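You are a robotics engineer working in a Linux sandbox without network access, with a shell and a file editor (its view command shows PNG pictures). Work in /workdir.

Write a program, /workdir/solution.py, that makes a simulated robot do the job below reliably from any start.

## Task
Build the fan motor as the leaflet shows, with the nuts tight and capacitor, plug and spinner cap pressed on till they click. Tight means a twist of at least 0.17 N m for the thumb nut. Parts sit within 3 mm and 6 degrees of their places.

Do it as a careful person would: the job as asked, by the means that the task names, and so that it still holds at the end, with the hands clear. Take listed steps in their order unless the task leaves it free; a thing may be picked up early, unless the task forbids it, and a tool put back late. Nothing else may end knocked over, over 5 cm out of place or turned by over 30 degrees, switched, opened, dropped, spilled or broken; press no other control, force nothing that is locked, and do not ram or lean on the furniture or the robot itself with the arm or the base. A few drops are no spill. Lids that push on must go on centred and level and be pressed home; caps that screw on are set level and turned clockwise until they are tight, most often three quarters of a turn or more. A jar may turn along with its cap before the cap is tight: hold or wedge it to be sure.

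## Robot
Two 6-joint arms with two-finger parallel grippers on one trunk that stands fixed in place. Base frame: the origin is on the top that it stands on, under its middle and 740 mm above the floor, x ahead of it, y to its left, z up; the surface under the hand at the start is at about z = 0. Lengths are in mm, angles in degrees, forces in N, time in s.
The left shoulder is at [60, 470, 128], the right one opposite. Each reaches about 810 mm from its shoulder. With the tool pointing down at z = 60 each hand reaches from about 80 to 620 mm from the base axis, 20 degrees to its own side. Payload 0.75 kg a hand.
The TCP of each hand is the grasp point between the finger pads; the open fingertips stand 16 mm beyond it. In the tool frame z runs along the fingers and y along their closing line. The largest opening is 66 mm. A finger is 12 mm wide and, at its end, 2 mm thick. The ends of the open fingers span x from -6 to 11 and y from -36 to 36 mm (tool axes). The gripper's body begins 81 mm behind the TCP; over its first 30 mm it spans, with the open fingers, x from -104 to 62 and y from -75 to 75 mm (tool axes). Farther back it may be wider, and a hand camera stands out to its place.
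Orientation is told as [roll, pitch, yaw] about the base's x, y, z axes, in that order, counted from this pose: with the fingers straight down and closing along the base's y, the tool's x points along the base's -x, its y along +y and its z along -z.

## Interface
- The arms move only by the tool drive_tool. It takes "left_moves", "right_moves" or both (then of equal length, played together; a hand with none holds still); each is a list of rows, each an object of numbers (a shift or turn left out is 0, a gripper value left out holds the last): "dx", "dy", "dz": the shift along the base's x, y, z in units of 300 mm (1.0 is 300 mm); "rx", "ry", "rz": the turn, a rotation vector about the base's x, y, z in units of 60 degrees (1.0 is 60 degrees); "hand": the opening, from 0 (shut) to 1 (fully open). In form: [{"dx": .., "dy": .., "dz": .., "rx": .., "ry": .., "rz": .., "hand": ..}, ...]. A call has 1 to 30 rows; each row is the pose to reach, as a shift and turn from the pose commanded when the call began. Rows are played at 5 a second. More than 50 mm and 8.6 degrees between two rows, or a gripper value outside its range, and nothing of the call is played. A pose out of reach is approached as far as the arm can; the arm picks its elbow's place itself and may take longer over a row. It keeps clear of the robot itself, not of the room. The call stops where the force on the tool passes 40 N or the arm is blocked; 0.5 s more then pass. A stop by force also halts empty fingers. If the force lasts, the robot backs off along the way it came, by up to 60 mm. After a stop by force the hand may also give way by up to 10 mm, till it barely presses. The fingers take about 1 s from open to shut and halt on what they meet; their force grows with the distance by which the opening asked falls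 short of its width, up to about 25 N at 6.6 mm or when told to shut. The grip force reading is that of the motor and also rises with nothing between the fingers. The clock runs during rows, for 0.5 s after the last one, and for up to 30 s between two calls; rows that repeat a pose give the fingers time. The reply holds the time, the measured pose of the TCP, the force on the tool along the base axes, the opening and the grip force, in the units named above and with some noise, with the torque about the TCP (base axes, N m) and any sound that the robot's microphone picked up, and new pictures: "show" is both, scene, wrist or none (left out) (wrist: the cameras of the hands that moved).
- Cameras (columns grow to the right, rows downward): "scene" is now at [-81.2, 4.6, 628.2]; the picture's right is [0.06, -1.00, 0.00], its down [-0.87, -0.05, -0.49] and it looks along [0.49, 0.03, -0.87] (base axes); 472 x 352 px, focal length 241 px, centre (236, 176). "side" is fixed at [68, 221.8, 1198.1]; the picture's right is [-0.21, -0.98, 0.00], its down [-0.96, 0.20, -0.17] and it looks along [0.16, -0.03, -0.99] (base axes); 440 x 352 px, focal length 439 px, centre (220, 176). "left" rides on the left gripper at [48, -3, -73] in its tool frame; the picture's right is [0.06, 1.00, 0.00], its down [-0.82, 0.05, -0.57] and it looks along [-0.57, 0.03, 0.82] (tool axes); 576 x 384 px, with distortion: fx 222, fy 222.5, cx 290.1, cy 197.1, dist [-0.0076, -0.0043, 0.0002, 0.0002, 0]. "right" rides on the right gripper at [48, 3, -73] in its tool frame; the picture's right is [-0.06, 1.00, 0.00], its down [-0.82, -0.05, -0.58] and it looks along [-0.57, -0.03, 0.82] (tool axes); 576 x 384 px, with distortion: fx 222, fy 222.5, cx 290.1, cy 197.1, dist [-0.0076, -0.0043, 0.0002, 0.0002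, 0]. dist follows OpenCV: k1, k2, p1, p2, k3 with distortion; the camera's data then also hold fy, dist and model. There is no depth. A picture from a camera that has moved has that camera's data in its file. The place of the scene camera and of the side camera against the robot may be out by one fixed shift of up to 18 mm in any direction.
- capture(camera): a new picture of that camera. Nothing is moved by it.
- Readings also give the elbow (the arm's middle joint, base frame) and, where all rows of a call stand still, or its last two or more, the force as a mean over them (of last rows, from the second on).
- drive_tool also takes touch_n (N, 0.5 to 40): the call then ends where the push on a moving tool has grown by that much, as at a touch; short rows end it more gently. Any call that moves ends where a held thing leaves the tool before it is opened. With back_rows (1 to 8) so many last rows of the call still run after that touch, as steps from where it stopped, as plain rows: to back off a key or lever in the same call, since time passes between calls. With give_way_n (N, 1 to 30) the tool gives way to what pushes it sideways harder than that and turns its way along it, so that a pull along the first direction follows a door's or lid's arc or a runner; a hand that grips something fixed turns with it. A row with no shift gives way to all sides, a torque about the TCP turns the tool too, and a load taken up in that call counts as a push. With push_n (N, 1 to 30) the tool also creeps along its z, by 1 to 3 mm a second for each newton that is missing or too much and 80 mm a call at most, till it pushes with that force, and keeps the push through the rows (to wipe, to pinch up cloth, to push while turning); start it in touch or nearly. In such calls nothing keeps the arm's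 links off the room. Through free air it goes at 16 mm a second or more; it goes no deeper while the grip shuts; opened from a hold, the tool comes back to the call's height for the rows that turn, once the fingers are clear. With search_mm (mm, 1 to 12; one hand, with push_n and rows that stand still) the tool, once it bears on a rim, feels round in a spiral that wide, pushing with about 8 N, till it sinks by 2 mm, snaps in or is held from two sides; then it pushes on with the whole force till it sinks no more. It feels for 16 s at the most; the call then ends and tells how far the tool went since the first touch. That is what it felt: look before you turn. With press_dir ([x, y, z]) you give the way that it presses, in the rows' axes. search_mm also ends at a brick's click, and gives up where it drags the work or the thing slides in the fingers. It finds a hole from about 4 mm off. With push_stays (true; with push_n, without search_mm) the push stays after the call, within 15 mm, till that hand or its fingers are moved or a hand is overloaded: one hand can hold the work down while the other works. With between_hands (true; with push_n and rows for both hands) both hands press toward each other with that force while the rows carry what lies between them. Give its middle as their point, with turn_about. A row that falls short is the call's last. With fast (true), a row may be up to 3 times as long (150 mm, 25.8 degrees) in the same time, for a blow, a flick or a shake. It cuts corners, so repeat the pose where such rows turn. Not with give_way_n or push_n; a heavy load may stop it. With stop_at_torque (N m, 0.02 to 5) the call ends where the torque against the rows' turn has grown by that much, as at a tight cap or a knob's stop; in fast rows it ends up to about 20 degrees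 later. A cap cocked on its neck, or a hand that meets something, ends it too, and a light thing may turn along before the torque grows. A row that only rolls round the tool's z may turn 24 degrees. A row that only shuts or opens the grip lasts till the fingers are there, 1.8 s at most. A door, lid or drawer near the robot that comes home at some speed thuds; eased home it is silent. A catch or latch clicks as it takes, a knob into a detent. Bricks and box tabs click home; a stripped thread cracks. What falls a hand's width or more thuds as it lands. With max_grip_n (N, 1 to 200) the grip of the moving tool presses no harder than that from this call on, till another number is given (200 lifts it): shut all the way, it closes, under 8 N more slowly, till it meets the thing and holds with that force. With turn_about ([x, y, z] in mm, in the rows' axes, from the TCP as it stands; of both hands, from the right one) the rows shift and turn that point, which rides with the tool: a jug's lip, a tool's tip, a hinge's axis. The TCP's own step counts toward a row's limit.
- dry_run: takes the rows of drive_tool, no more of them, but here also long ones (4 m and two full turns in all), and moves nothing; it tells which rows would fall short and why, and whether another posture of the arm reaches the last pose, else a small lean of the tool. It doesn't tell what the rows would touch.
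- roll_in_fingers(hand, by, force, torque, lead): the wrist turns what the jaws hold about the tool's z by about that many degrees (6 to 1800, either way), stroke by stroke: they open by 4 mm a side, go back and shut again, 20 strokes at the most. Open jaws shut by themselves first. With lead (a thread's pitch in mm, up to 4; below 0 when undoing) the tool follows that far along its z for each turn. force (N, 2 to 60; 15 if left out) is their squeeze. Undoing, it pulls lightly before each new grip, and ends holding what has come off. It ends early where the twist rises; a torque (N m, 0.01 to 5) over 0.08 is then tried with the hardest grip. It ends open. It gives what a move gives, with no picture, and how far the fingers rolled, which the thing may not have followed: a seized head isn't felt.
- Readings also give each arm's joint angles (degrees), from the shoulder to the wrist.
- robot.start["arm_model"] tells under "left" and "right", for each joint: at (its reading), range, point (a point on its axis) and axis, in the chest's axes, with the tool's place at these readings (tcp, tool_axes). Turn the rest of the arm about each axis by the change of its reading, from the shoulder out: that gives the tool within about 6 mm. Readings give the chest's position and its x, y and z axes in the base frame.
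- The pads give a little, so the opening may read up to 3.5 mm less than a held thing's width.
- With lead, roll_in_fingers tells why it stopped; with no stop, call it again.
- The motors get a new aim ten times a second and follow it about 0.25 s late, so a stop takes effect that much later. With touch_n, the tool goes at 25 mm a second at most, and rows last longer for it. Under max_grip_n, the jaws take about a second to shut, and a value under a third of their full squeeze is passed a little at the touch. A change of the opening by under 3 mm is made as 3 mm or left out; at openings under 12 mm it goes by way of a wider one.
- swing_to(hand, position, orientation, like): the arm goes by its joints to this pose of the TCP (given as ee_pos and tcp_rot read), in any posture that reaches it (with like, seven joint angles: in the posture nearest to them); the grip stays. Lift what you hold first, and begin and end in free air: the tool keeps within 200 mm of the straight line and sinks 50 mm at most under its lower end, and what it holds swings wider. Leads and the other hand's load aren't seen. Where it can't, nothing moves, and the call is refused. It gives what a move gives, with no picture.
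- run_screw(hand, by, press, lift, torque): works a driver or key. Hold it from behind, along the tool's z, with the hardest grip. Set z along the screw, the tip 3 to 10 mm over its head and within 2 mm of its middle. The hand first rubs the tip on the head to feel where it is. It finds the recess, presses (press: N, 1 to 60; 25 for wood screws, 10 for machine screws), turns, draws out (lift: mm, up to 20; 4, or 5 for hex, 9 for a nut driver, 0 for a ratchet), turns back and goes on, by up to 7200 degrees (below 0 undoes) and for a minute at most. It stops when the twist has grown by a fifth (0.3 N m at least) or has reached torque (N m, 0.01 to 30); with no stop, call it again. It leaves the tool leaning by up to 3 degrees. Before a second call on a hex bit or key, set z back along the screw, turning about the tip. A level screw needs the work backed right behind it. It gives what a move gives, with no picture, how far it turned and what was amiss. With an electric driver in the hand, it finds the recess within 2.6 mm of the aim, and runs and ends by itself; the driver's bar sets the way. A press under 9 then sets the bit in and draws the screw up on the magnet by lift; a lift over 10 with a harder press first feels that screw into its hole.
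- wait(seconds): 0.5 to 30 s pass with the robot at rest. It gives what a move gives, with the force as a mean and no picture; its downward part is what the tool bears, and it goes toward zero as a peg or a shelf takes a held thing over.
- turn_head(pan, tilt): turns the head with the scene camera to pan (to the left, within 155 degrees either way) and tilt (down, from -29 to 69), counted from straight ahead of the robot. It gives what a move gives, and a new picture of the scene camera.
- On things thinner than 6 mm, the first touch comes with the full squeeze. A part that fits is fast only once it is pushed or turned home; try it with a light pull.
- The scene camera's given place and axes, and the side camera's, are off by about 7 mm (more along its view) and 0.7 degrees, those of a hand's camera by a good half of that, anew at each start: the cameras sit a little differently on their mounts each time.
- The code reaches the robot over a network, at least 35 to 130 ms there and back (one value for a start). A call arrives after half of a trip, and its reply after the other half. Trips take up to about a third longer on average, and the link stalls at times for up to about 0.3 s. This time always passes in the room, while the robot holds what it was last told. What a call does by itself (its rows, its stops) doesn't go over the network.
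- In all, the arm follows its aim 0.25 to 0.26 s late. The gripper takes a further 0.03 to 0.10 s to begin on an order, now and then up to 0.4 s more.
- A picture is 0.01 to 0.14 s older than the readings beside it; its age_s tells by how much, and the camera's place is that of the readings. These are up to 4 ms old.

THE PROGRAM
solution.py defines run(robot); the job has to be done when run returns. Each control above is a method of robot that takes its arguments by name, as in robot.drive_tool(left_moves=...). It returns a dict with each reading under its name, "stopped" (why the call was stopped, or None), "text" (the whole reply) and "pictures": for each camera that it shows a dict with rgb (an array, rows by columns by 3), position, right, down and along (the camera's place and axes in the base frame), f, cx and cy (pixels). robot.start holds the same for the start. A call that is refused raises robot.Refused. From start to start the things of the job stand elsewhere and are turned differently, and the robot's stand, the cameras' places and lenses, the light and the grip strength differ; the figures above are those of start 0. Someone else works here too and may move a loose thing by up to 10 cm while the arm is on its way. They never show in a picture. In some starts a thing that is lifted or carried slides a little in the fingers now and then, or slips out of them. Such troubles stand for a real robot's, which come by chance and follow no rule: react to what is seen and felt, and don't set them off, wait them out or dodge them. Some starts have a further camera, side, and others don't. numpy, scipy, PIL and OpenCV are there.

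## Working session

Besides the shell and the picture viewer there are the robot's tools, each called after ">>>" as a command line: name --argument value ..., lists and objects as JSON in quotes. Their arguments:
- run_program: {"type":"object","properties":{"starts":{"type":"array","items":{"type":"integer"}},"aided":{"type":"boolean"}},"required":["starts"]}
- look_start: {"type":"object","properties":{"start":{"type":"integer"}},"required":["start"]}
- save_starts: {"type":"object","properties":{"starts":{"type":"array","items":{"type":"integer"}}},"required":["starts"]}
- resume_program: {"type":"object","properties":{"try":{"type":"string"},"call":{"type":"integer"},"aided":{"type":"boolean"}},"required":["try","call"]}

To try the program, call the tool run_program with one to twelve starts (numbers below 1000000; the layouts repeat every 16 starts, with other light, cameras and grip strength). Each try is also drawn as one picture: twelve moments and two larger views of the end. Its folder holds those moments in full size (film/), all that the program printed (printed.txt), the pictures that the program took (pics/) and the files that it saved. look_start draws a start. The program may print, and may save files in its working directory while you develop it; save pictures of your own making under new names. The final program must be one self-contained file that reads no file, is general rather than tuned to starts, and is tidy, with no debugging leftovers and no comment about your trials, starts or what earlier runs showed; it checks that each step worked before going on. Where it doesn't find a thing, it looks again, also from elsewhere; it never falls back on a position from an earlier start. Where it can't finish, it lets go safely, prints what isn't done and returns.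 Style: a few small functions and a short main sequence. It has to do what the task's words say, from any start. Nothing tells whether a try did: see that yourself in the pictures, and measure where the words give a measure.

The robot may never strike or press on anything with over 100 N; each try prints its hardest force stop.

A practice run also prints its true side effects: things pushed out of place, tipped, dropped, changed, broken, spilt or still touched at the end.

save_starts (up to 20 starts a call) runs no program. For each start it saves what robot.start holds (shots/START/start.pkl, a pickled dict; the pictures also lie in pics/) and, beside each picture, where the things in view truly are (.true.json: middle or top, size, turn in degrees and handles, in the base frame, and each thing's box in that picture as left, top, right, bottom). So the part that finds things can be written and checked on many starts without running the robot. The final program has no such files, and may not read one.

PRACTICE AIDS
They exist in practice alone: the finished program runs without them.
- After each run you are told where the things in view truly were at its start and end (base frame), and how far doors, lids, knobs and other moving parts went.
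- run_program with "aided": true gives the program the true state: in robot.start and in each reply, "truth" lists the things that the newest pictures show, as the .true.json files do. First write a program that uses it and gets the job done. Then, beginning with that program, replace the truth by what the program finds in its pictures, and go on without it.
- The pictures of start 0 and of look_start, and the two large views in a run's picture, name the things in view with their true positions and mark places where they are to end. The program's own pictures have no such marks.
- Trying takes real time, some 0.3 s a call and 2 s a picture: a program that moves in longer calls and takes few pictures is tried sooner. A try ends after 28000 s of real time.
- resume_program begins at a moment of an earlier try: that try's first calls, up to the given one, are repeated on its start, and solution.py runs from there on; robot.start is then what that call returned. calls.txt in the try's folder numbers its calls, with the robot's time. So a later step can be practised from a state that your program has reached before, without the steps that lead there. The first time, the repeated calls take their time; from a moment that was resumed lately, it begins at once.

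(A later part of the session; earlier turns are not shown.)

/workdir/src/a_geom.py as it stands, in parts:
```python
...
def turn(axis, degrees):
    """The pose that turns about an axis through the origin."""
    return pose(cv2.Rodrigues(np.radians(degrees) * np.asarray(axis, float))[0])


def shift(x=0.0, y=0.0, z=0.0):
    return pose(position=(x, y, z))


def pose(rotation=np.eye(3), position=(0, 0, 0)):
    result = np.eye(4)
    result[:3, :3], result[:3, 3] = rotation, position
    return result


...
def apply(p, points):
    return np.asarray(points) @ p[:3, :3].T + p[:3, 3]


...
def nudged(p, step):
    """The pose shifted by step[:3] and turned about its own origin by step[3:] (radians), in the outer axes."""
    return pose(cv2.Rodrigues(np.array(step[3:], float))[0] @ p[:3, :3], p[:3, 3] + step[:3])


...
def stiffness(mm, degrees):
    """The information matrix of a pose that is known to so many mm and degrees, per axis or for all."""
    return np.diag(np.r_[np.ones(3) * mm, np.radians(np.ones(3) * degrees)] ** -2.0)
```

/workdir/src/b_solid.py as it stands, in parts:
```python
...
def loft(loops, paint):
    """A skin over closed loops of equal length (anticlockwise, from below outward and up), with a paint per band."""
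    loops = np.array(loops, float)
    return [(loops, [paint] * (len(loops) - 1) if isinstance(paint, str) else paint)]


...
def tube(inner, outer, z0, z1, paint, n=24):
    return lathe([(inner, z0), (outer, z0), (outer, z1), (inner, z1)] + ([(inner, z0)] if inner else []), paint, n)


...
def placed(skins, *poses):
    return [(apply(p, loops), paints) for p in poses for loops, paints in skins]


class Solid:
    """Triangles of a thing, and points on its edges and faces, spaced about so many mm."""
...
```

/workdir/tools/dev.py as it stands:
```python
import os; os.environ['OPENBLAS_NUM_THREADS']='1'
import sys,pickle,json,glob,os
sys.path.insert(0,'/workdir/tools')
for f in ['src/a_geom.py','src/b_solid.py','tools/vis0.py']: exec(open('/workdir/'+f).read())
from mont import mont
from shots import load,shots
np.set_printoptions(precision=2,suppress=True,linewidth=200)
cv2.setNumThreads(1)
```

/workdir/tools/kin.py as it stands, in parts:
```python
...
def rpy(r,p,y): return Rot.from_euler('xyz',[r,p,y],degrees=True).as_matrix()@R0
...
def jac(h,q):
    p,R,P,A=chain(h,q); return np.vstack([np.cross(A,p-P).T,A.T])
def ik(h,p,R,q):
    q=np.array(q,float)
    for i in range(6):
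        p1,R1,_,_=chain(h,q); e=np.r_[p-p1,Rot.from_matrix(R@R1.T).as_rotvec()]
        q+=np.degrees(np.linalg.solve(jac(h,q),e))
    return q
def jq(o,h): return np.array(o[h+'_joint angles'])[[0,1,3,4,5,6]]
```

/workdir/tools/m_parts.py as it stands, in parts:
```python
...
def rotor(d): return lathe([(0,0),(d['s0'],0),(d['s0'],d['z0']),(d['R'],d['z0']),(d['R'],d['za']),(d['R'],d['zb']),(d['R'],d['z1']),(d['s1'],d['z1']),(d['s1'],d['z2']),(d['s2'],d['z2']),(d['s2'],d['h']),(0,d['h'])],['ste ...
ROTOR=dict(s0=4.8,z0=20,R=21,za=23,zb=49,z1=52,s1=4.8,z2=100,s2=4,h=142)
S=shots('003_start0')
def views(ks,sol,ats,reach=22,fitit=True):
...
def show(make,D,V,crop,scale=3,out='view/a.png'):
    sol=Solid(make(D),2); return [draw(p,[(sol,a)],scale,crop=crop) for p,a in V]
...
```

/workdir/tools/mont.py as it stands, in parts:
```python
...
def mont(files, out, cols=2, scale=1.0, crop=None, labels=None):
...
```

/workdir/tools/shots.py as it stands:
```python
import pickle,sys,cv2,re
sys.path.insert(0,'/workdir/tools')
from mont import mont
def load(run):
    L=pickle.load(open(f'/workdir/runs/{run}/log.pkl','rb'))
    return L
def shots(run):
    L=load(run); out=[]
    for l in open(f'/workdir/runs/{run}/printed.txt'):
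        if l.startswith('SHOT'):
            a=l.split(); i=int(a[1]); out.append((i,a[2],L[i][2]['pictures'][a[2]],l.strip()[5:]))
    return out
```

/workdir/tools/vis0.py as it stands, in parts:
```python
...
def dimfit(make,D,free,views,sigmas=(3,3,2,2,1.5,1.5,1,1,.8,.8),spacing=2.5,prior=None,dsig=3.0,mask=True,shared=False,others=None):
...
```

View /workdir/view/a.png

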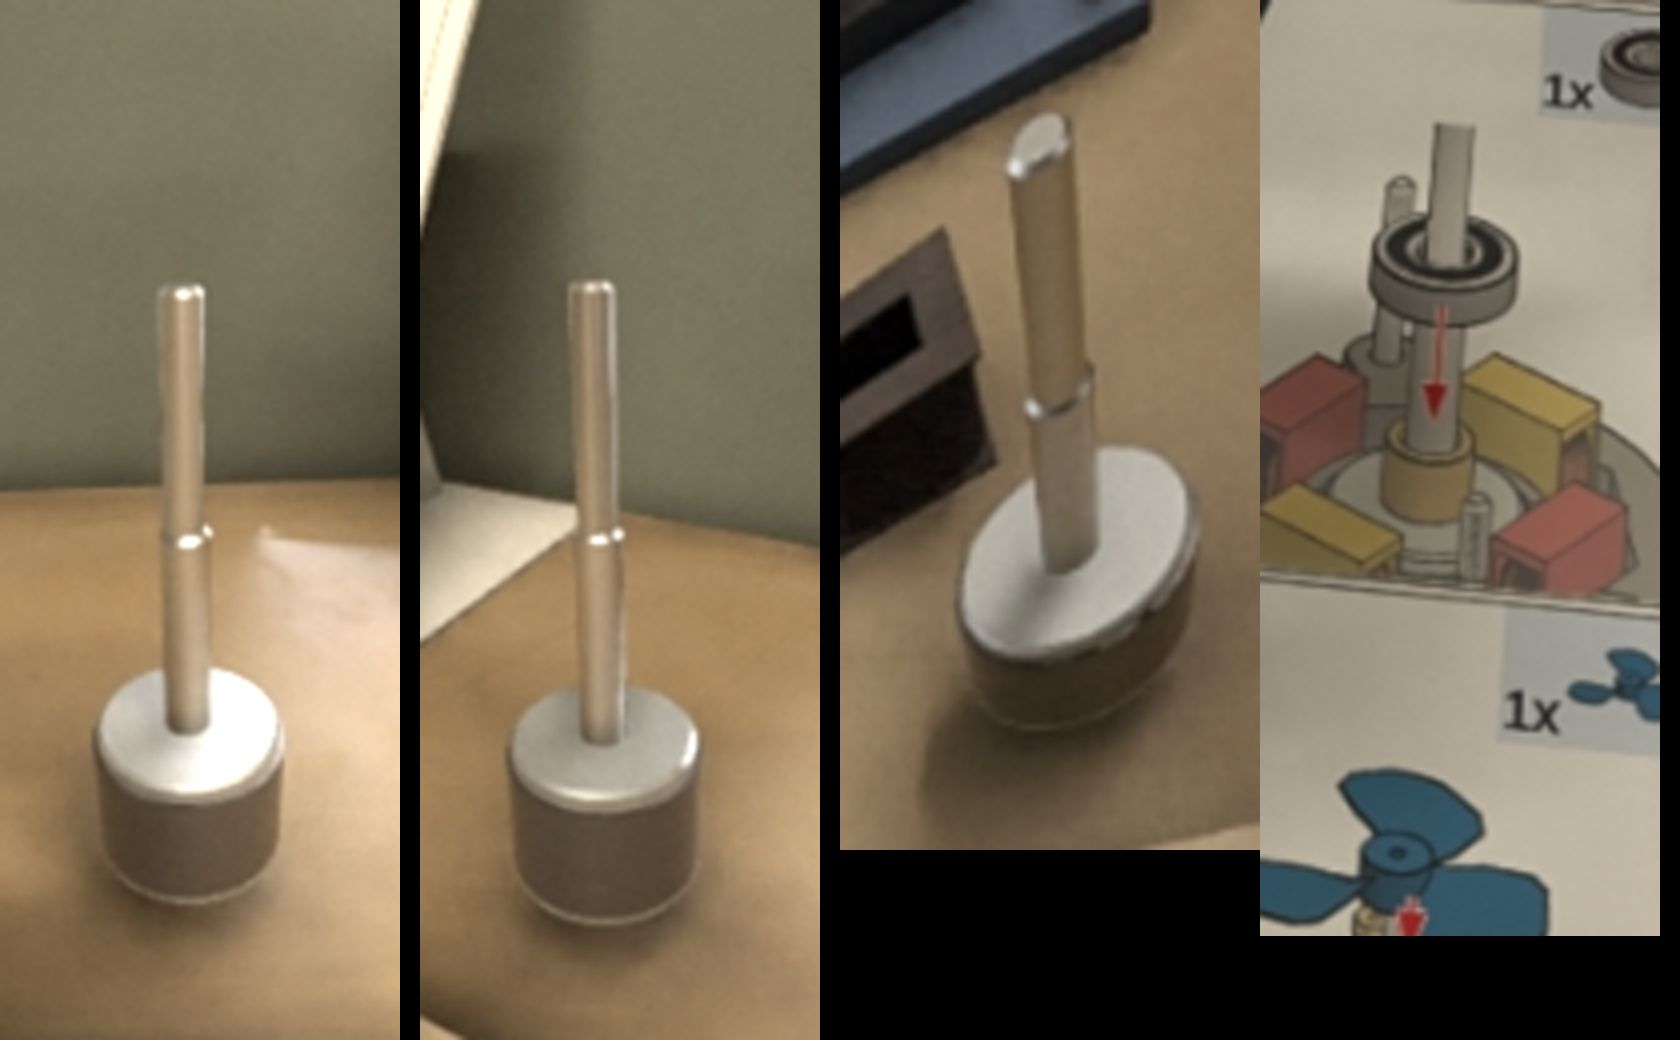

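View /workdir/view/b.png

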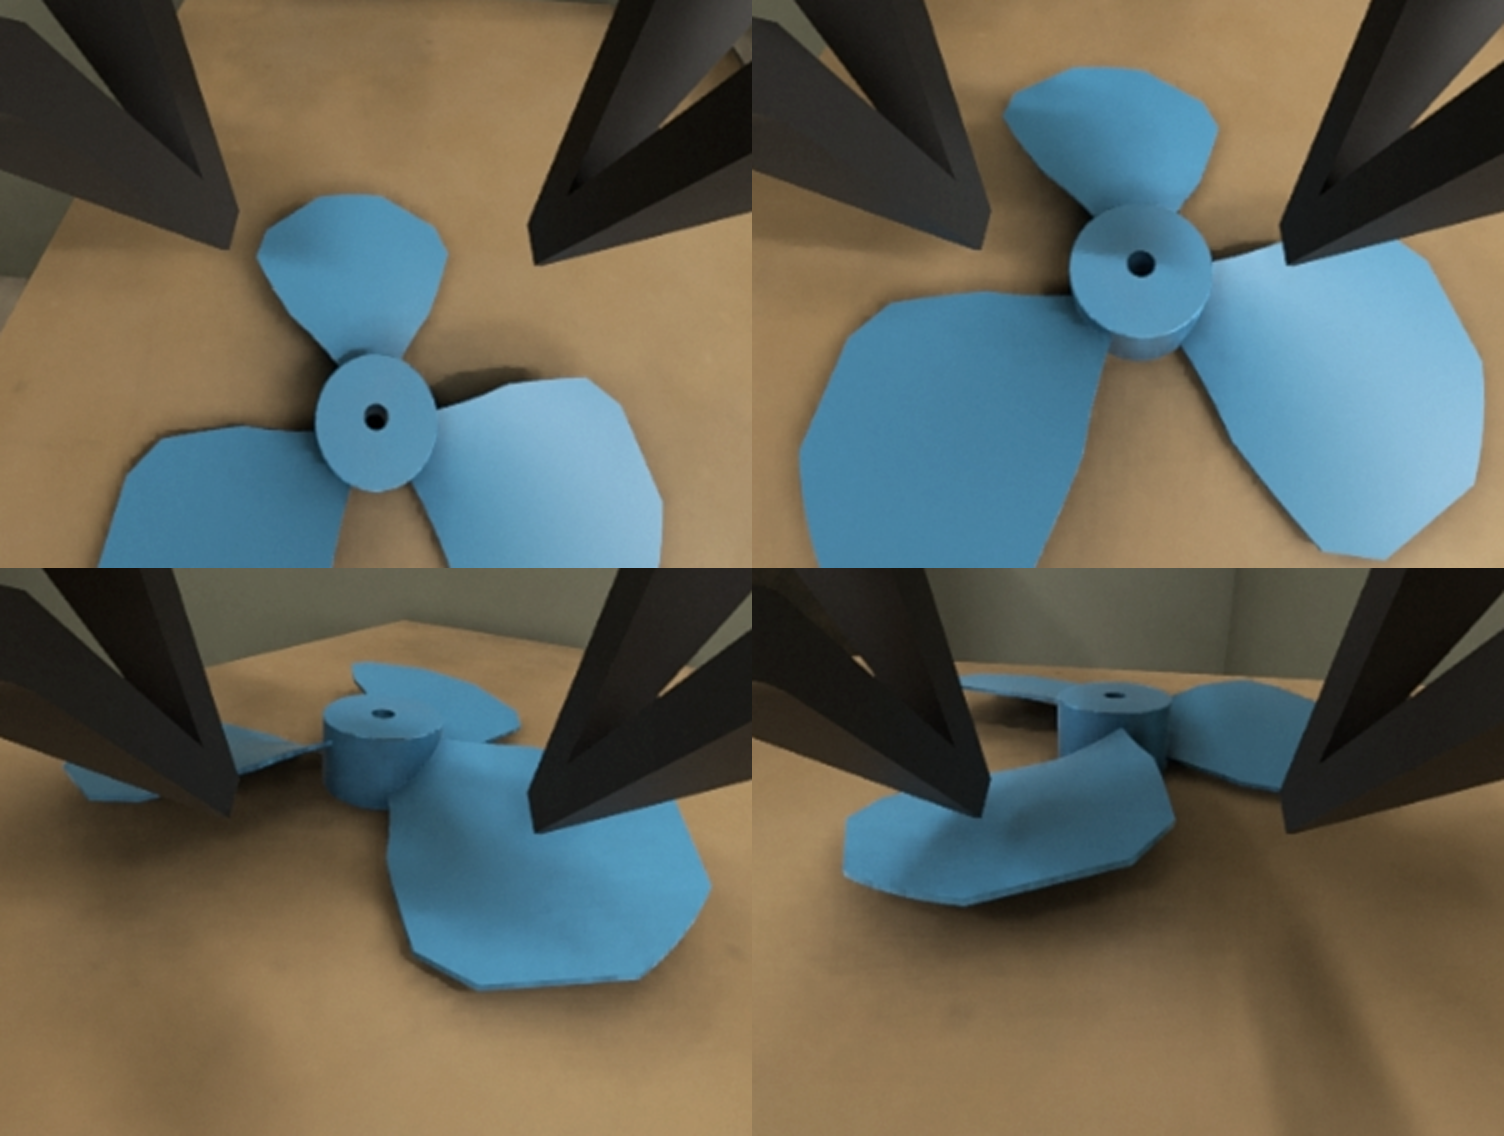

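```bash
cd /workdir && cat > tools/f4.py <<'E'
from m_parts import *
p=Pic(S[22][2]); g=lambda u,v,z:p.onz(575-(100+(u-752)/2),383-(100+v/2),z)
c=g(1141,263,26); print(c)
pts=[(1183,348,3),(1232,440,2),(1322,550,3),(1385,558,5),(1476,485,10),(1482,360,17),(1428,262,22),(1398,240,24),(1300,238,25),(1212,262,23)]
P=np.array([g(*q) for q in pts])-[c[0],c[1],0]; a=np.arctan2(*P.mean(0)[1::-1]); P=apply(turn(Z,-np.degrees(a)),P); print(P,np.degrees(a))
D=dict(i=4.3,o=20,h=25.5,t=1.0,**{f'{k}{i}':P[i,j] for i in range(10) for j,k in enumerate('xyz')})
def impeller(d):
    P=np.array([[d[f'{k}{i}'] for k in 'xyz'] for i in range(10)]); m=(P+P[::-1])/2; t=Z*d['t']
    return tube(d['i'],d['o'],0,d['h'],'blue',32)+placed(loft([m-t,P-t,P+t,m+t],'blue'),*[turn(Z,a) for a in (0,120,240)])
V=views(range(20,25),Solid(impeller(D)),shift(c[0],c[1],0)@turn(Z,np.degrees(a)),reach=14)
D=dimfit(impeller,D,[k for k in D if k not in ('t','h')],V,prior=stiffness(3,.7),sigmas=(5,5,4,4,3,3,2,2,1.5,1.5,1,1)); ims=show(impeller,D,V[1:],330,1.5)
print(np.array([[D[f'{k}{i}'] for k in 'xyz'] for i in range(10)]).round(1).tolist())
ROTOR.update(z0=14,za=16,zb=44,z1=47,z2=94,s1=5)
V=views((53,54),Solid(rotor(ROTOR)),shift(487,-215),reach=25)
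D=dimfit(rotor,ROTOR,['z0','za','zb','z1','s1','z2','s2'],V,prior=stiffness(10,2),sigmas=(5,5,4,4,3,3,2,2,1.5,1.5,1,1)); ims+=show(rotor,D,V,200,2.5)
mont(ims,'view/a.png',3)
E
time python3 tools/f4.py
```

```text
[394.53 552.97  26.  ]
[[ 19.71 -11.02   3.  ]
 [ 40.64 -28.31   2.  ]
 [ 67.5  -41.95   3.  ]
 [ 81.03 -37.25   5.  ]
 [ 98.28 -13.51  10.  ]
 [ 95.7   16.28  17.  ]
 [ 78.1   37.59  22.  ]
 [ 68.38  40.11  24.  ]
 [ 40.75  27.79  25.  ]
 [ 18.8   10.27  23.  ]] -110.87962374959483
i=4.06, o=20.59, x0=19.38(?0.4), y0=-10.50(?0.3), z0=4.28(?0.4), x1=41.59(?0.5), y1=-29.49(?0.3), z1=3.77(?0.3), x2=66.43(?0.4), y2=-42.42(?0.3), z2=4.28(?0.3), x3=80.22(?0.4), y3=-38.06(?0.4), z3=6.14(?0.2), x4=97.72(?0.4), y4=-14.01(?0.5), z4=10.57(?0.3), x5=96.76(?0.5), y5=16.69(?0.6), z5=15.18(?0.2), x6=79.12(?0.4), y6=39.72(?0.4), z6=19.14(?0.2), x7=64.69(?0.4), y7=43.55(?0.3), z7=22.26(?0.3), x8=41.09(?0.5), y8=30.55(?0.4), z8=21.71(?0.2), x9=18.08(?0.4), y9=10.30(?0.3), z9=20.02(?0.2)
w,rms [[0.89, 0.81, 0.83, 0.69, 0.62], [0.26, 0.4, 0.36, 0.43, 0.51]]
[[19.4, -10.5, 4.3], [41.6, -29.5, 3.8], [66.4, -42.4, 4.3], [80.2, -38.1, 6.1], [97.7, -14.0, 10.6], [96.8, 16.7, 15.2], [79.1, 39.7, 19.1], [64.7, 43.6, 22.3], [41.1, 30.6, 21.7], [18.1, 10.3, 20.0]]
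z0=13.66(?0.5), za=16.03(?0.5), zb=42.35(?0.4), z1=45.30(?0.3), s1=4.83, z2=92.65(?0.3), s2=4.31
w,rms [[0.73, 0.73], [0.47, 0.47]]
real	0m4.249s
user	0m3.858s
sys	0m0.373s
```

View /workdir/view/a.png

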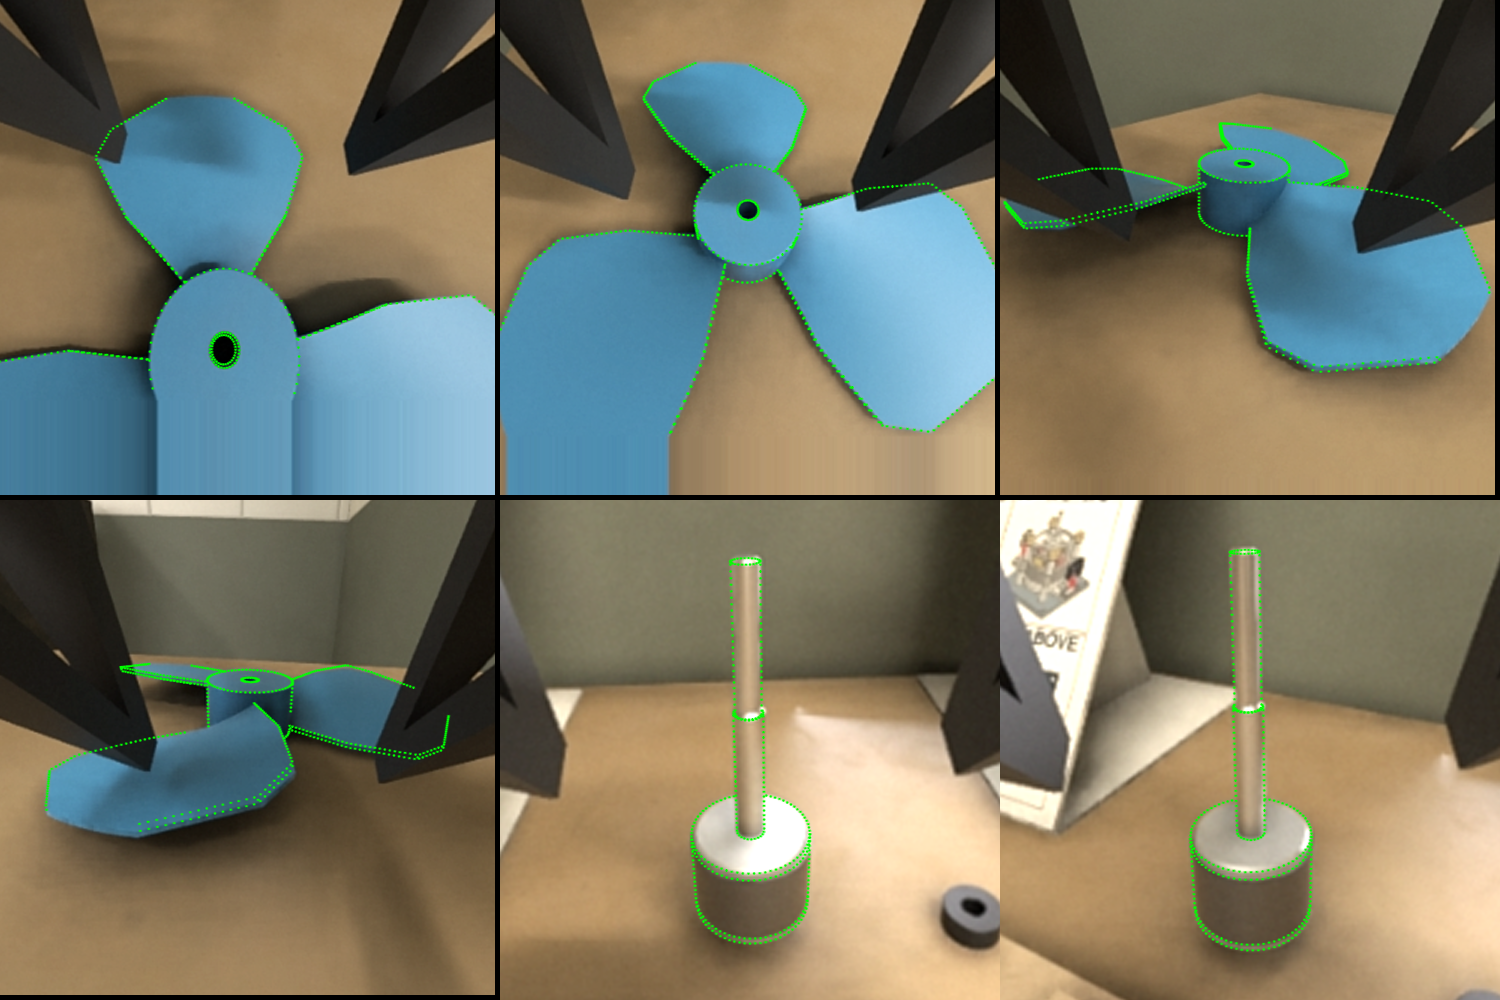

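```bash
cd /workdir
cat > tools/an3.py <<'E'
from dev import *
import kin
from scipy.optimize import least_squares
for run in ['004_start0','004_start1','004_start2']:
    L=load(run); h='left'; o=L[0][2]; c0=pose(kin.rpy(*o[h+'_tcp_rot']),o[h+'_ee_pos'])
    C=[];c=c0
    for name,kw,o in L[1:]:
        if name=='drive_tool' and h+'_moves' in kw:
            r=kw[h+'_moves'][-1]; c=nudged(c,np.r_[[r.get(k,0)*300 for k in ('dx','dy','dz')],[np.radians(60*r.get(k,0)) for k in ('rx','ry','rz')]])
        if h+'_ee_pos' in o and h+'_moves' in kw: C.append((c,o))
    Q=np.array([kin.jq(o,h) for c,o in C]); Qr=np.array([kin.ik(h,np.array(o[h+'_ee_pos']),kin.rpy(*o[h+'_tcp_rot']),q) for (c,o),q in zip(C,Q)])
    tau=np.array([kin.jac(h,q).T@np.r_[np.array(o.get(h+'_mean force',o[h+'_ft_force']))/1000,o[h+'_wrist_torque']] for (c,o),q in zip(C,Q)])
    def dq(x): return np.array([kin.ik(h,c[:3,3]+x[:3],c[:3,:3]@cv2.Rodrigues(np.radians(x[3:6]))[0],q)-q for (c,o),q in zip(C,Qr)])
    x=np.zeros(6); d0=dq(x); Jx=np.stack([dq(x+e*.1)-d0 for e in np.eye(6)],-1)/.1
    def res(x): return ((d0+Jx@x[:6])+tau*x[6:12]+np.r_[0,x[12:14],0,x[14],0]).ravel()
    r=least_squares(res,np.zeros(15)); x=r.x; print(run,x,res(x).reshape(-1,6).std(0),tau.std(0))
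    if run=='004_start0':
        D=d0+Jx@x[:6]
        for i in list(range(20,50))+list(range(92,len(C),3)): print(i,D[i],tau[i],C[i][1][h+'_ft_force'],C[i][1][h+'_wrist_torque'])
E
python3 tools/an3.py; grep -m3 -A22 -i "drive_tool" runs/004_start0/calls.txt | head -5; python3 - <<'E'
import pickle
L=pickle.load(open('/workdir/runs/004_start0/log.pkl','rb'))
print(L[20][2]['text']); print(L[2][2].keys())
E
```

```text
004_start0 [-0.45  0.79  7.81  0.92 -0.72  0.11  0.15 -0.31  0.31  0.   -0.32  3.63  1.15  0.4   0.17] [0.18 0.65 0.24 0.12 0.21 0.2 ] [0.21 0.46 1.12 0.1  0.61 0.02]
20 [ 0.18 -2.    0.04 -0.09 -0.47  0.19] [-0.3  -0.3  -1.47 -0.16 -0.89  0.  ] [3.7, -3.4, 1.3] [0.09, 0.04, 0.0]
21 [ 0.28 -1.94  0.06 -0.1  -0.55  0.29] [-0.21 -0.38 -1.6  -0.09 -0.95 -0.01] [3.7, -3.7, 1.5] [0.06, 0.06, -0.01]
22 [ 0.11 -1.74 -0.22 -0.09 -0.47  0.12] [-0.19 -0.08 -0.87 -0.07 -0.51  0.02] [2.4, -2.3, 0.8] [0.11, 0.1, 0.02]
23 [-0.05 -1.55 -0.46 -0.09 -0.42 -0.03] [-0.02  0.36 -0.31  0.04 -0.37  0.02] [1.4, -1.7, -0.5] [0.03, 0.07, 0.02]
24 [-0.23 -1.33 -0.76 -0.01 -0.28 -0.22] [ 0.15  0.36 -0.21  0.12 -0.25  0.02] [0.9, -1.7, -0.4] [0.07, 0.11, 0.02]
25 [-0.22 -1.17 -0.85 -0.07 -0.27 -0.21] [0.13 0.67 0.93 0.04 0.39 0.03] [-1.4, 1.1, -1.6] [0.06, 0.0, 0.03]
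26 [-0.21 -0.92 -0.76 -0.09 -0.11 -0.2 ] [0.21 0.66 0.99 0.11 0.35 0.03] [-1.8, 1.3, -1.9] [-0.06, -0.05, 0.03]
27 [-0.17 -0.78 -0.63 -0.06 -0.11 -0.17] [-0.15  0.6   1.36 -0.02  0.67  0.05] [-2.2, 3.0, -1.9] [-0.07, -0.03, 0.05]
28 [-0.25 -0.57 -0.65 -0.04 -0.14 -0.25] [ 0.13  0.75  1.57  0.02  0.75 -0.  ] [-2.9, 3.0, -2.3] [-0.04, -0.08, 0.0]
29 [-0.33 -0.75 -0.35 -0.03 -0.14 -0.33] [0.13 0.11 0.3  0.08 0.12 0.03] [-0.9, 0.5, -0.5] [-0.06, -0.04, 0.03]
30 [-0.22 -0.97 -0.04 -0.03 -0.22 -0.22] [-0.12 -0.04 -0.61 -0.07 -0.45 -0.02] [1.7, -1.5, 0.3] [0.0, 0.0, -0.02]
31 [-0.15 -1.16  0.   -0.05 -0.35 -0.15] [ 0.28 -0.16 -1.06  0.14 -0.67  0.02] [1.9, -3.3, 0.9] [0.06, 0.05, 0.02]
32 [-0.24 -1.44  0.29  0.02 -0.44 -0.25] [-0.13 -0.2  -1.   -0.1  -0.61  0.02] [2.4, -2.4, 0.9] [0.08, 0.0, 0.02]
33 [-0.11 -1.67  0.2  -0.   -0.54 -0.12] [-0.02 -0.07 -1.2  -0.04 -0.77 -0.03] [3.1, -3.4, 0.9] [0.12, 0.09, -0.03]
34 [-0.08 -1.85  0.15 -0.01 -0.46 -0.08] [ 0.18 -0.07 -1.39  0.06 -0.92 -0.03] [3.2, -4.2, 0.9] [0.1, 0.08, -0.03]
35 [-0.13 -2.02  0.25 -0.01 -0.52 -0.13] [-0.35  0.01 -1.19 -0.16 -0.83  0.  ] [3.7, -3.0, 0.6] [0.08, 0.07, 0.0]
36 [ 0.02 -1.83 -0.03 -0.01 -0.44  0.02] [-0.21 -0.13 -1.08 -0.09 -0.66  0.03] [2.9, -2.7, 0.9] [0.1, 0.07, 0.03]
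37 [ 0.15 -1.6  -0.33 -0.02 -0.36  0.15] [ 0.06  0.25  0.07  0.01 -0.03 -0.01] [0.2, -0.4, -0.4] [0.05, 0.03, -0.01]
38 [ 0.23 -1.29 -0.73 -0.01 -0.12  0.23] [ 0.17  0.56  0.28  0.08 -0.09  0.03] [-0.1, -0.6, -1.3] [0.0, -0.02, 0.03]
39 [ 0.24 -1.1  -0.92 -0.02 -0.13  0.24] [-0.12  0.67  0.97 -0.06  0.39 -0.03] [-1.0, 1.7, -1.7] [-0.01, 0.02, -0.03]
40 [ 0.24 -0.81 -0.91 -0.06  0.06  0.34] [-0.04  0.89  1.38 -0.01  0.49 -0.01] [-1.9, 2.4, -2.6] [-0.1, -0.06, -0.01]
41 [ 0.21 -0.66 -0.65 -0.04 -0.07  0.31] [-0.17  0.68  1.26 -0.08  0.5  -0.  ] [-1.8, 2.7, -2.2] [-0.11, -0.09, 0.0]
42 [ 0.22 -0.41 -0.86 -0.03  0.05  0.32] [-0.34  0.7   1.29 -0.18  0.53 -0.01] [-1.5, 3.0, -2.2] [-0.08, -0.09, -0.01]
43 [ 0.26 -0.13 -0.75 -0.08  0.02  0.37] [-0.03  0.34  1.32 -0.06  0.74 -0.03] [-2.7, 3.4, -1.5] [-0.08, -0.1, -0.03]
44 [ 0.16 -0.08 -0.82 -0.01  0.09  0.26] [-0.13  0.73  1.73 -0.07  0.87 -0.  ] [-2.9, 3.9, -2.4] [-0.08, -0.07, 0.0]
45 [ 0.17  0.   -0.86 -0.01  0.05  0.26] [ 0.06  0.12  1.28  0.    0.82 -0.  ] [-3.2, 3.6, -1.1] [-0.1, -0.11, 0.0]
46 [ 0.25 -0.05 -0.72 -0.01 -0.03  0.35] [-0.15  0.9   1.7  -0.1   0.74 -0.03] [-2.5, 3.6, -2.8] [-0.09, -0.1, -0.03]
47 [ 0.3  -0.11 -0.69 -0.09 -0.07  0.4 ] [-0.34  0.54  1.69 -0.17  0.98  0.01] [-2.8, 4.5, -1.9] [-0.04, -0.06, 0.01]
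48 [ 0.26  0.03 -0.82 -0.01 -0.02  0.35] [-0.09  0.31  1.57 -0.07  0.97 -0.01] [-3.3, 4.3, -1.5] [-0.07, -0.09, -0.01]
49 [ 0.12 -0.1  -0.73 -0.01  0.02  0.12] [ 0.39  0.46  1.59  0.19  0.91 -0.01] [-3.9, 3.4, -1.8] [-0.1, -0.05, -0.01]
92 [-0.07 -0.22 -0.29  0.   -0.3   0.02] [ 0.19 -0.12  0.18  0.04  0.18 -0.  ] [-1.0, 0.5, 0.1] [0.01, -0.05, 0.0]
95 [-0.04 -2.04  0.24  0.   -0.64 -0.26] [-0.01 -0.17 -1.53 -0.01 -0.93  0.01] [3.4, -4.1, 1.1] [0.11, 0.07, 0.01]
98 [ 0.25  0.14 -0.56 -0.22 -0.52  0.34] [ 0.1   0.01  0.65  0.09  0.55 -0.01] [-1.7, 1.5, 0.0] [0.04, 0.1, -0.01]
101 [-0.15  0.3  -1.   -0.13  0.25  0.  ] [-0.31  0.35  1.35  0.14  0.58 -0.  ] [-0.5, 3.2, -1.7] [-0.1, -0.01, -0.05]
104 [-0.32 -0.08 -0.96  0.28  0.1  -0.07] [-0.11  0.78  1.64 -0.05  0.76  0.02] [-2.5, 3.7, -2.4] [-0.09, -0.09, 0.02]
107 [ 0.1  -1.5  -0.98  0.13  0.4  -0.35] [ 0.11  1.01  0.77  0.04 -0.12 -0.01] [-0.3, 0.0, -3.0] [-0.1, -0.07, -0.01]
110 [ 0.27  0.07 -0.98 -0.36  0.22 -0.07] [ 0.23  0.87  1.81  0.12  1.06 -0.02] [-4.7, 4.7, -3.1] [-0.07, 0.0, -0.01]
113 [ 0.36 -1.59 -0.24 -0.17 -0.19  0.38] [ 0.16  0.12 -1.11  0.03 -0.76 -0.04] [2.4, -3.7, 0.4] [0.11, 0.05, -0.04]
116 [ 0.4   0.15 -1.01 -0.23  0.26  0.44] [0.07 0.18 1.35 0.03 0.8  0.02] [-3.1, 3.3, -1.2] [-0.08, -0.08, 0.02]
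119 [-0.   -1.71 -1.16 -0.19  0.26 -0.18] [ 0.04  0.74  0.6  -0.02 -0.04 -0.  ] [-0.3, 0.2, -2.1] [-0.05, -0.1, 0.0]
122 [-0.19 -1.17 -0.43  0.18 -0.24 -0.42] [ 0.31 -0.26 -1.13  0.14 -0.65  0.03] [1.6, -3.2, 1.1] [0.05, 0.01, 0.03]
125 [ 0.13 -1.09 -0.54 -0.22  0.03  0.27] [-0.09 -0.17 -1.11 -0.06 -0.7  -0.01] [2.9, -2.5, 1.9] [0.03, 0.01, -0.01]
004_start1 [-0.71  1.13 11.54  1.   -0.73  0.    0.23 -0.35  0.34  0.06 -0.27  3.3   1.35  0.65 -0.31] [0.16 0.64 0.24 0.1  0.24 0.16] [0.2  0.41 1.14 0.1  0.61 0.02]
004_start2 [-3.18  4.41 13.98  1.04 -0.73  0.2   0.13 -0.14  0.3  -0.09 -0.25  2.21  2.25  0.1  -0.59] [0.18 0.72 0.27 0.1  0.21 0.2 ] [0.25 0.53 1.14 0.11 0.67 0.02]
1 2.0 s drive_tool
2 3.2 s drive_tool
3 4.3 s wait
4 5.4 s wait
5 6.5 s wait
time_s: 21.3
left_ee_pos: [345.1, 137.2, 165.5]
left_tcp_rot: [0.4, 0.5, -0.2]
left_ft_force: [2.8, -3.3, 1.4]
left_wrist_torque: [0.07, 0.04, 0.03]
left_finger_gap: 66.1
left_finger_force: 0.0
left_joint angles: [49.3, 16.5, 0.0, 79.9, 0.2, 84.3, 49.1]
left_elbow: [153.0, 362.0, 399.0]
right_ee_pos: [249.7, -351.0, 301.3]
right_tcp_rot: [0.2, 0.3, -0.3]
right_ft_force: [1.9, 0.8, 1.1]
right_wrist_torque: [0.0, -0.05, 0.02]
right_finger_gap: 66.1
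right_finger_force: 0.1
right_joint angles: [31.8, -23.7, 0.0, 99.3, 0.3, 104.6, 32.1]
right_elbow: [3.9, -505.1, 427.0]
left joints allow a turn about the tool's z of: [220.0, -120.0]
chest position: [0.1, 0.1, 127.9]
chest axes: [[1.0, 0.0, 0.0], [0.0, 1.0, 0.0], [0.0, 0.0, 1.0]]
head pan, tilt: [3.3, 60.5]
dict_keys(['stopped', 'text', 'time_s', 'left_ee_pos', 'left_tcp_rot', 'left_ft_force', 'left_wrist_torque', 'left_finger_gap', 'left_finger_force', 'left_joint angles', 'left_elbow', 'right_ee_pos', 'right_tcp_rot', 'right_ft_force', 'right_wrist_torque', 'right_finger_gap', 'right_finger_force', 'right_joint angles', 'right_elbow', "left joints allow a turn about the tool's z of", 'chest position', 'chest axes', 'head pan, tilt', 'pictures'])
```

```bash
cd /workdir && python3 - <<'E'
import sys; sys.path.insert(0,'tools')
from dev import *
fs=sorted(glob.glob('runs/003_start0/film/*.png')); print(cv2.imread(fs[0]).shape)
mont([fs[k] for k in (2,4,6,9)],'view/a.png',2,1.3)
E
```

```text
(400, 640, 3)
```

View /workdir/view/a.png

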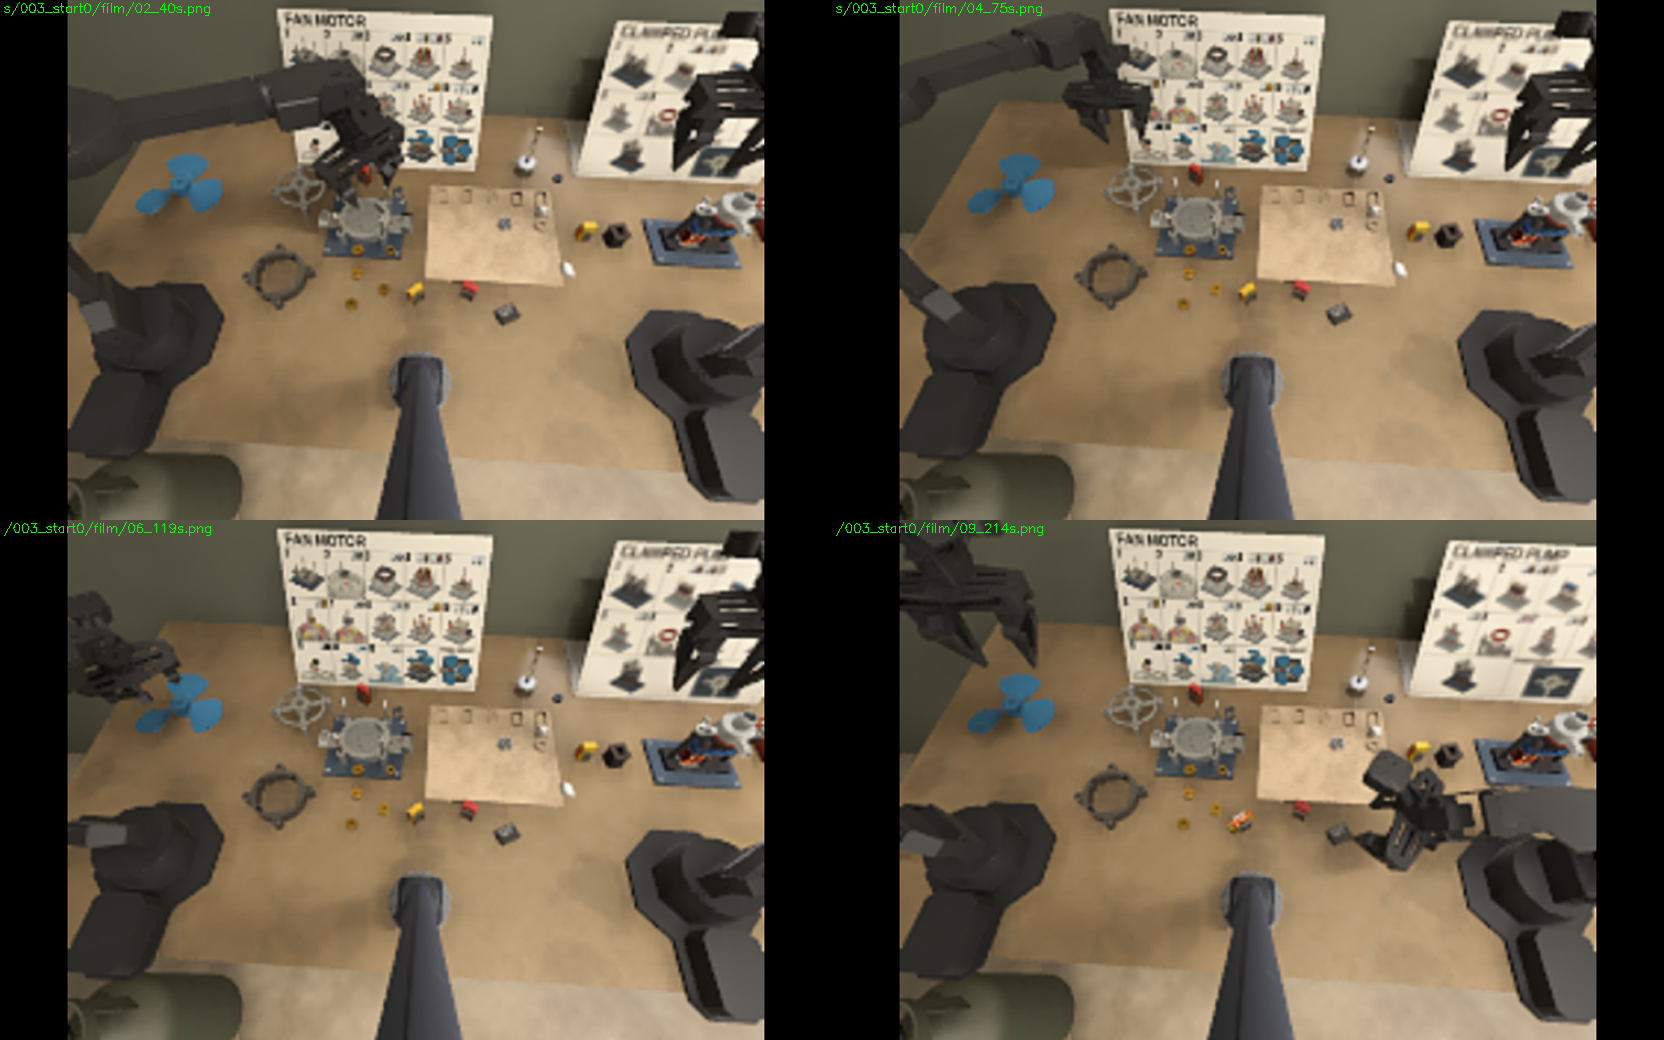

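```bash
cd /workdir && df -h . | tail -1 && python3 - <<'E'
import pickle,numpy as np
np.set_printoptions(precision=3,suppress=True,linewidth=200)
for s in (0,5,9):
    S=pickle.load(open(f'shots/{s}/start.pkl','rb')); m=S['arm_model']
    if s==0: print(m['left']); print({k:(v if k!='rgb' else v.shape) for k,v in S['pictures']['left'].items()})
    print(S['chest position'],S['chest axes'],S['head pan, tilt'],S['pictures']['scene']['position'],[ (S['pictures'][h]['f'],S['pictures'][h]['cx']) for h in ('left','right')], S['left_ee_pos'],S['right_ee_pos'])
E
```

```text
/dev/vda        252G  1.7G   80G   3% /
{'at': [52.72, 23.74, 0.0, 50.9, 0.04, 106.07, 52.57], 'range': [[-175.0, 175.0], [-104.0, 70.0], [0.0, 0.0], [2.0, 178.0], [-175.0, 175.0], [-105.0, 126.0], [-175.0, 175.0]], 'point': [[60.0, 470.0, -48.0], [60.0, 470.0, 0.0], [60.0, 470.0, 0.0], [166.2, 330.5, 250.7], [283.0, 177.1, 303.6], [341.4, 100.3, 330.1], [340.6, 101.3, 225.4]], 'axis': [[0.0, 0.0, -1.0], [0.7956, 0.6058, 0.0], [0.0, 0.0, 0.0], [0.7956, 0.6058, 0.0], [-0.5842, 0.7672, -0.2647], [0.7958, 0.6056, -0.0007], [0.0081, -0.0095, 0.9999]], 'slides': [False, False, False, False, False, False, False], 'tcp': [339.9, 102.2, 130.4], 'tool_axes': [[-1.0, 0.0019, 0.0073], [0.002, 1.0, 0.0095], [-0.0073, 0.0095, -0.9999]]}
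{'position': array([293.1,  98.6, 331.7]), 'right': array([-0.058,  0.998,  0.011]), 'down': array([0.821, 0.042, 0.569]), 'along': array([ 0.568,  0.042, -0.822]), 'f': 222.0, 'cx': 290.1, 'cy': 197.1, 'fy': 222.5, 'dist': array([-0.008, -0.004,  0.   ,  0.   ,  0.   ]), 'model': 'radial', 'age_s': 0.094, 'rgb': (384, 576, 3)}
[0.1, 0.1, 127.9] [[1.0, -0.0002, 0.0], [0.0002, 1.0, 0.0], [0.0, 0.0, 1.0]] [3.3, 60.5] [-81.2   4.6 628.2] [(222.0, 290.1), (222.0, 290.1)] [340.1, 102.3, 258.5] [307.2, -176.4, 301.9]
[-0.1, -0.1, 128.1] [[1.0, 0.0, 0.0], [0.0, 1.0, 0.0], [0.0, 0.0, 1.0]] [23.3, 63.0] [-91.1  29.7 624.9] [(222.0, 290.1), (222.0, 290.1)] [353.8, 350.1, 303.2] [300.3, -469.8, 326.4]
[0.0, -0.0, 128.0] [[1.0, -0.0002, 0.0], [0.0002, 1.0, 0.0], [0.0, 0.0, 1.0]] [14.1, 64.4] [-89.3  17.7 623.1] [(222.0, 290.1), (222.0, 290.1)] [311.7, 168.6, 259.5] [341.3, -95.5, 258.4]
```

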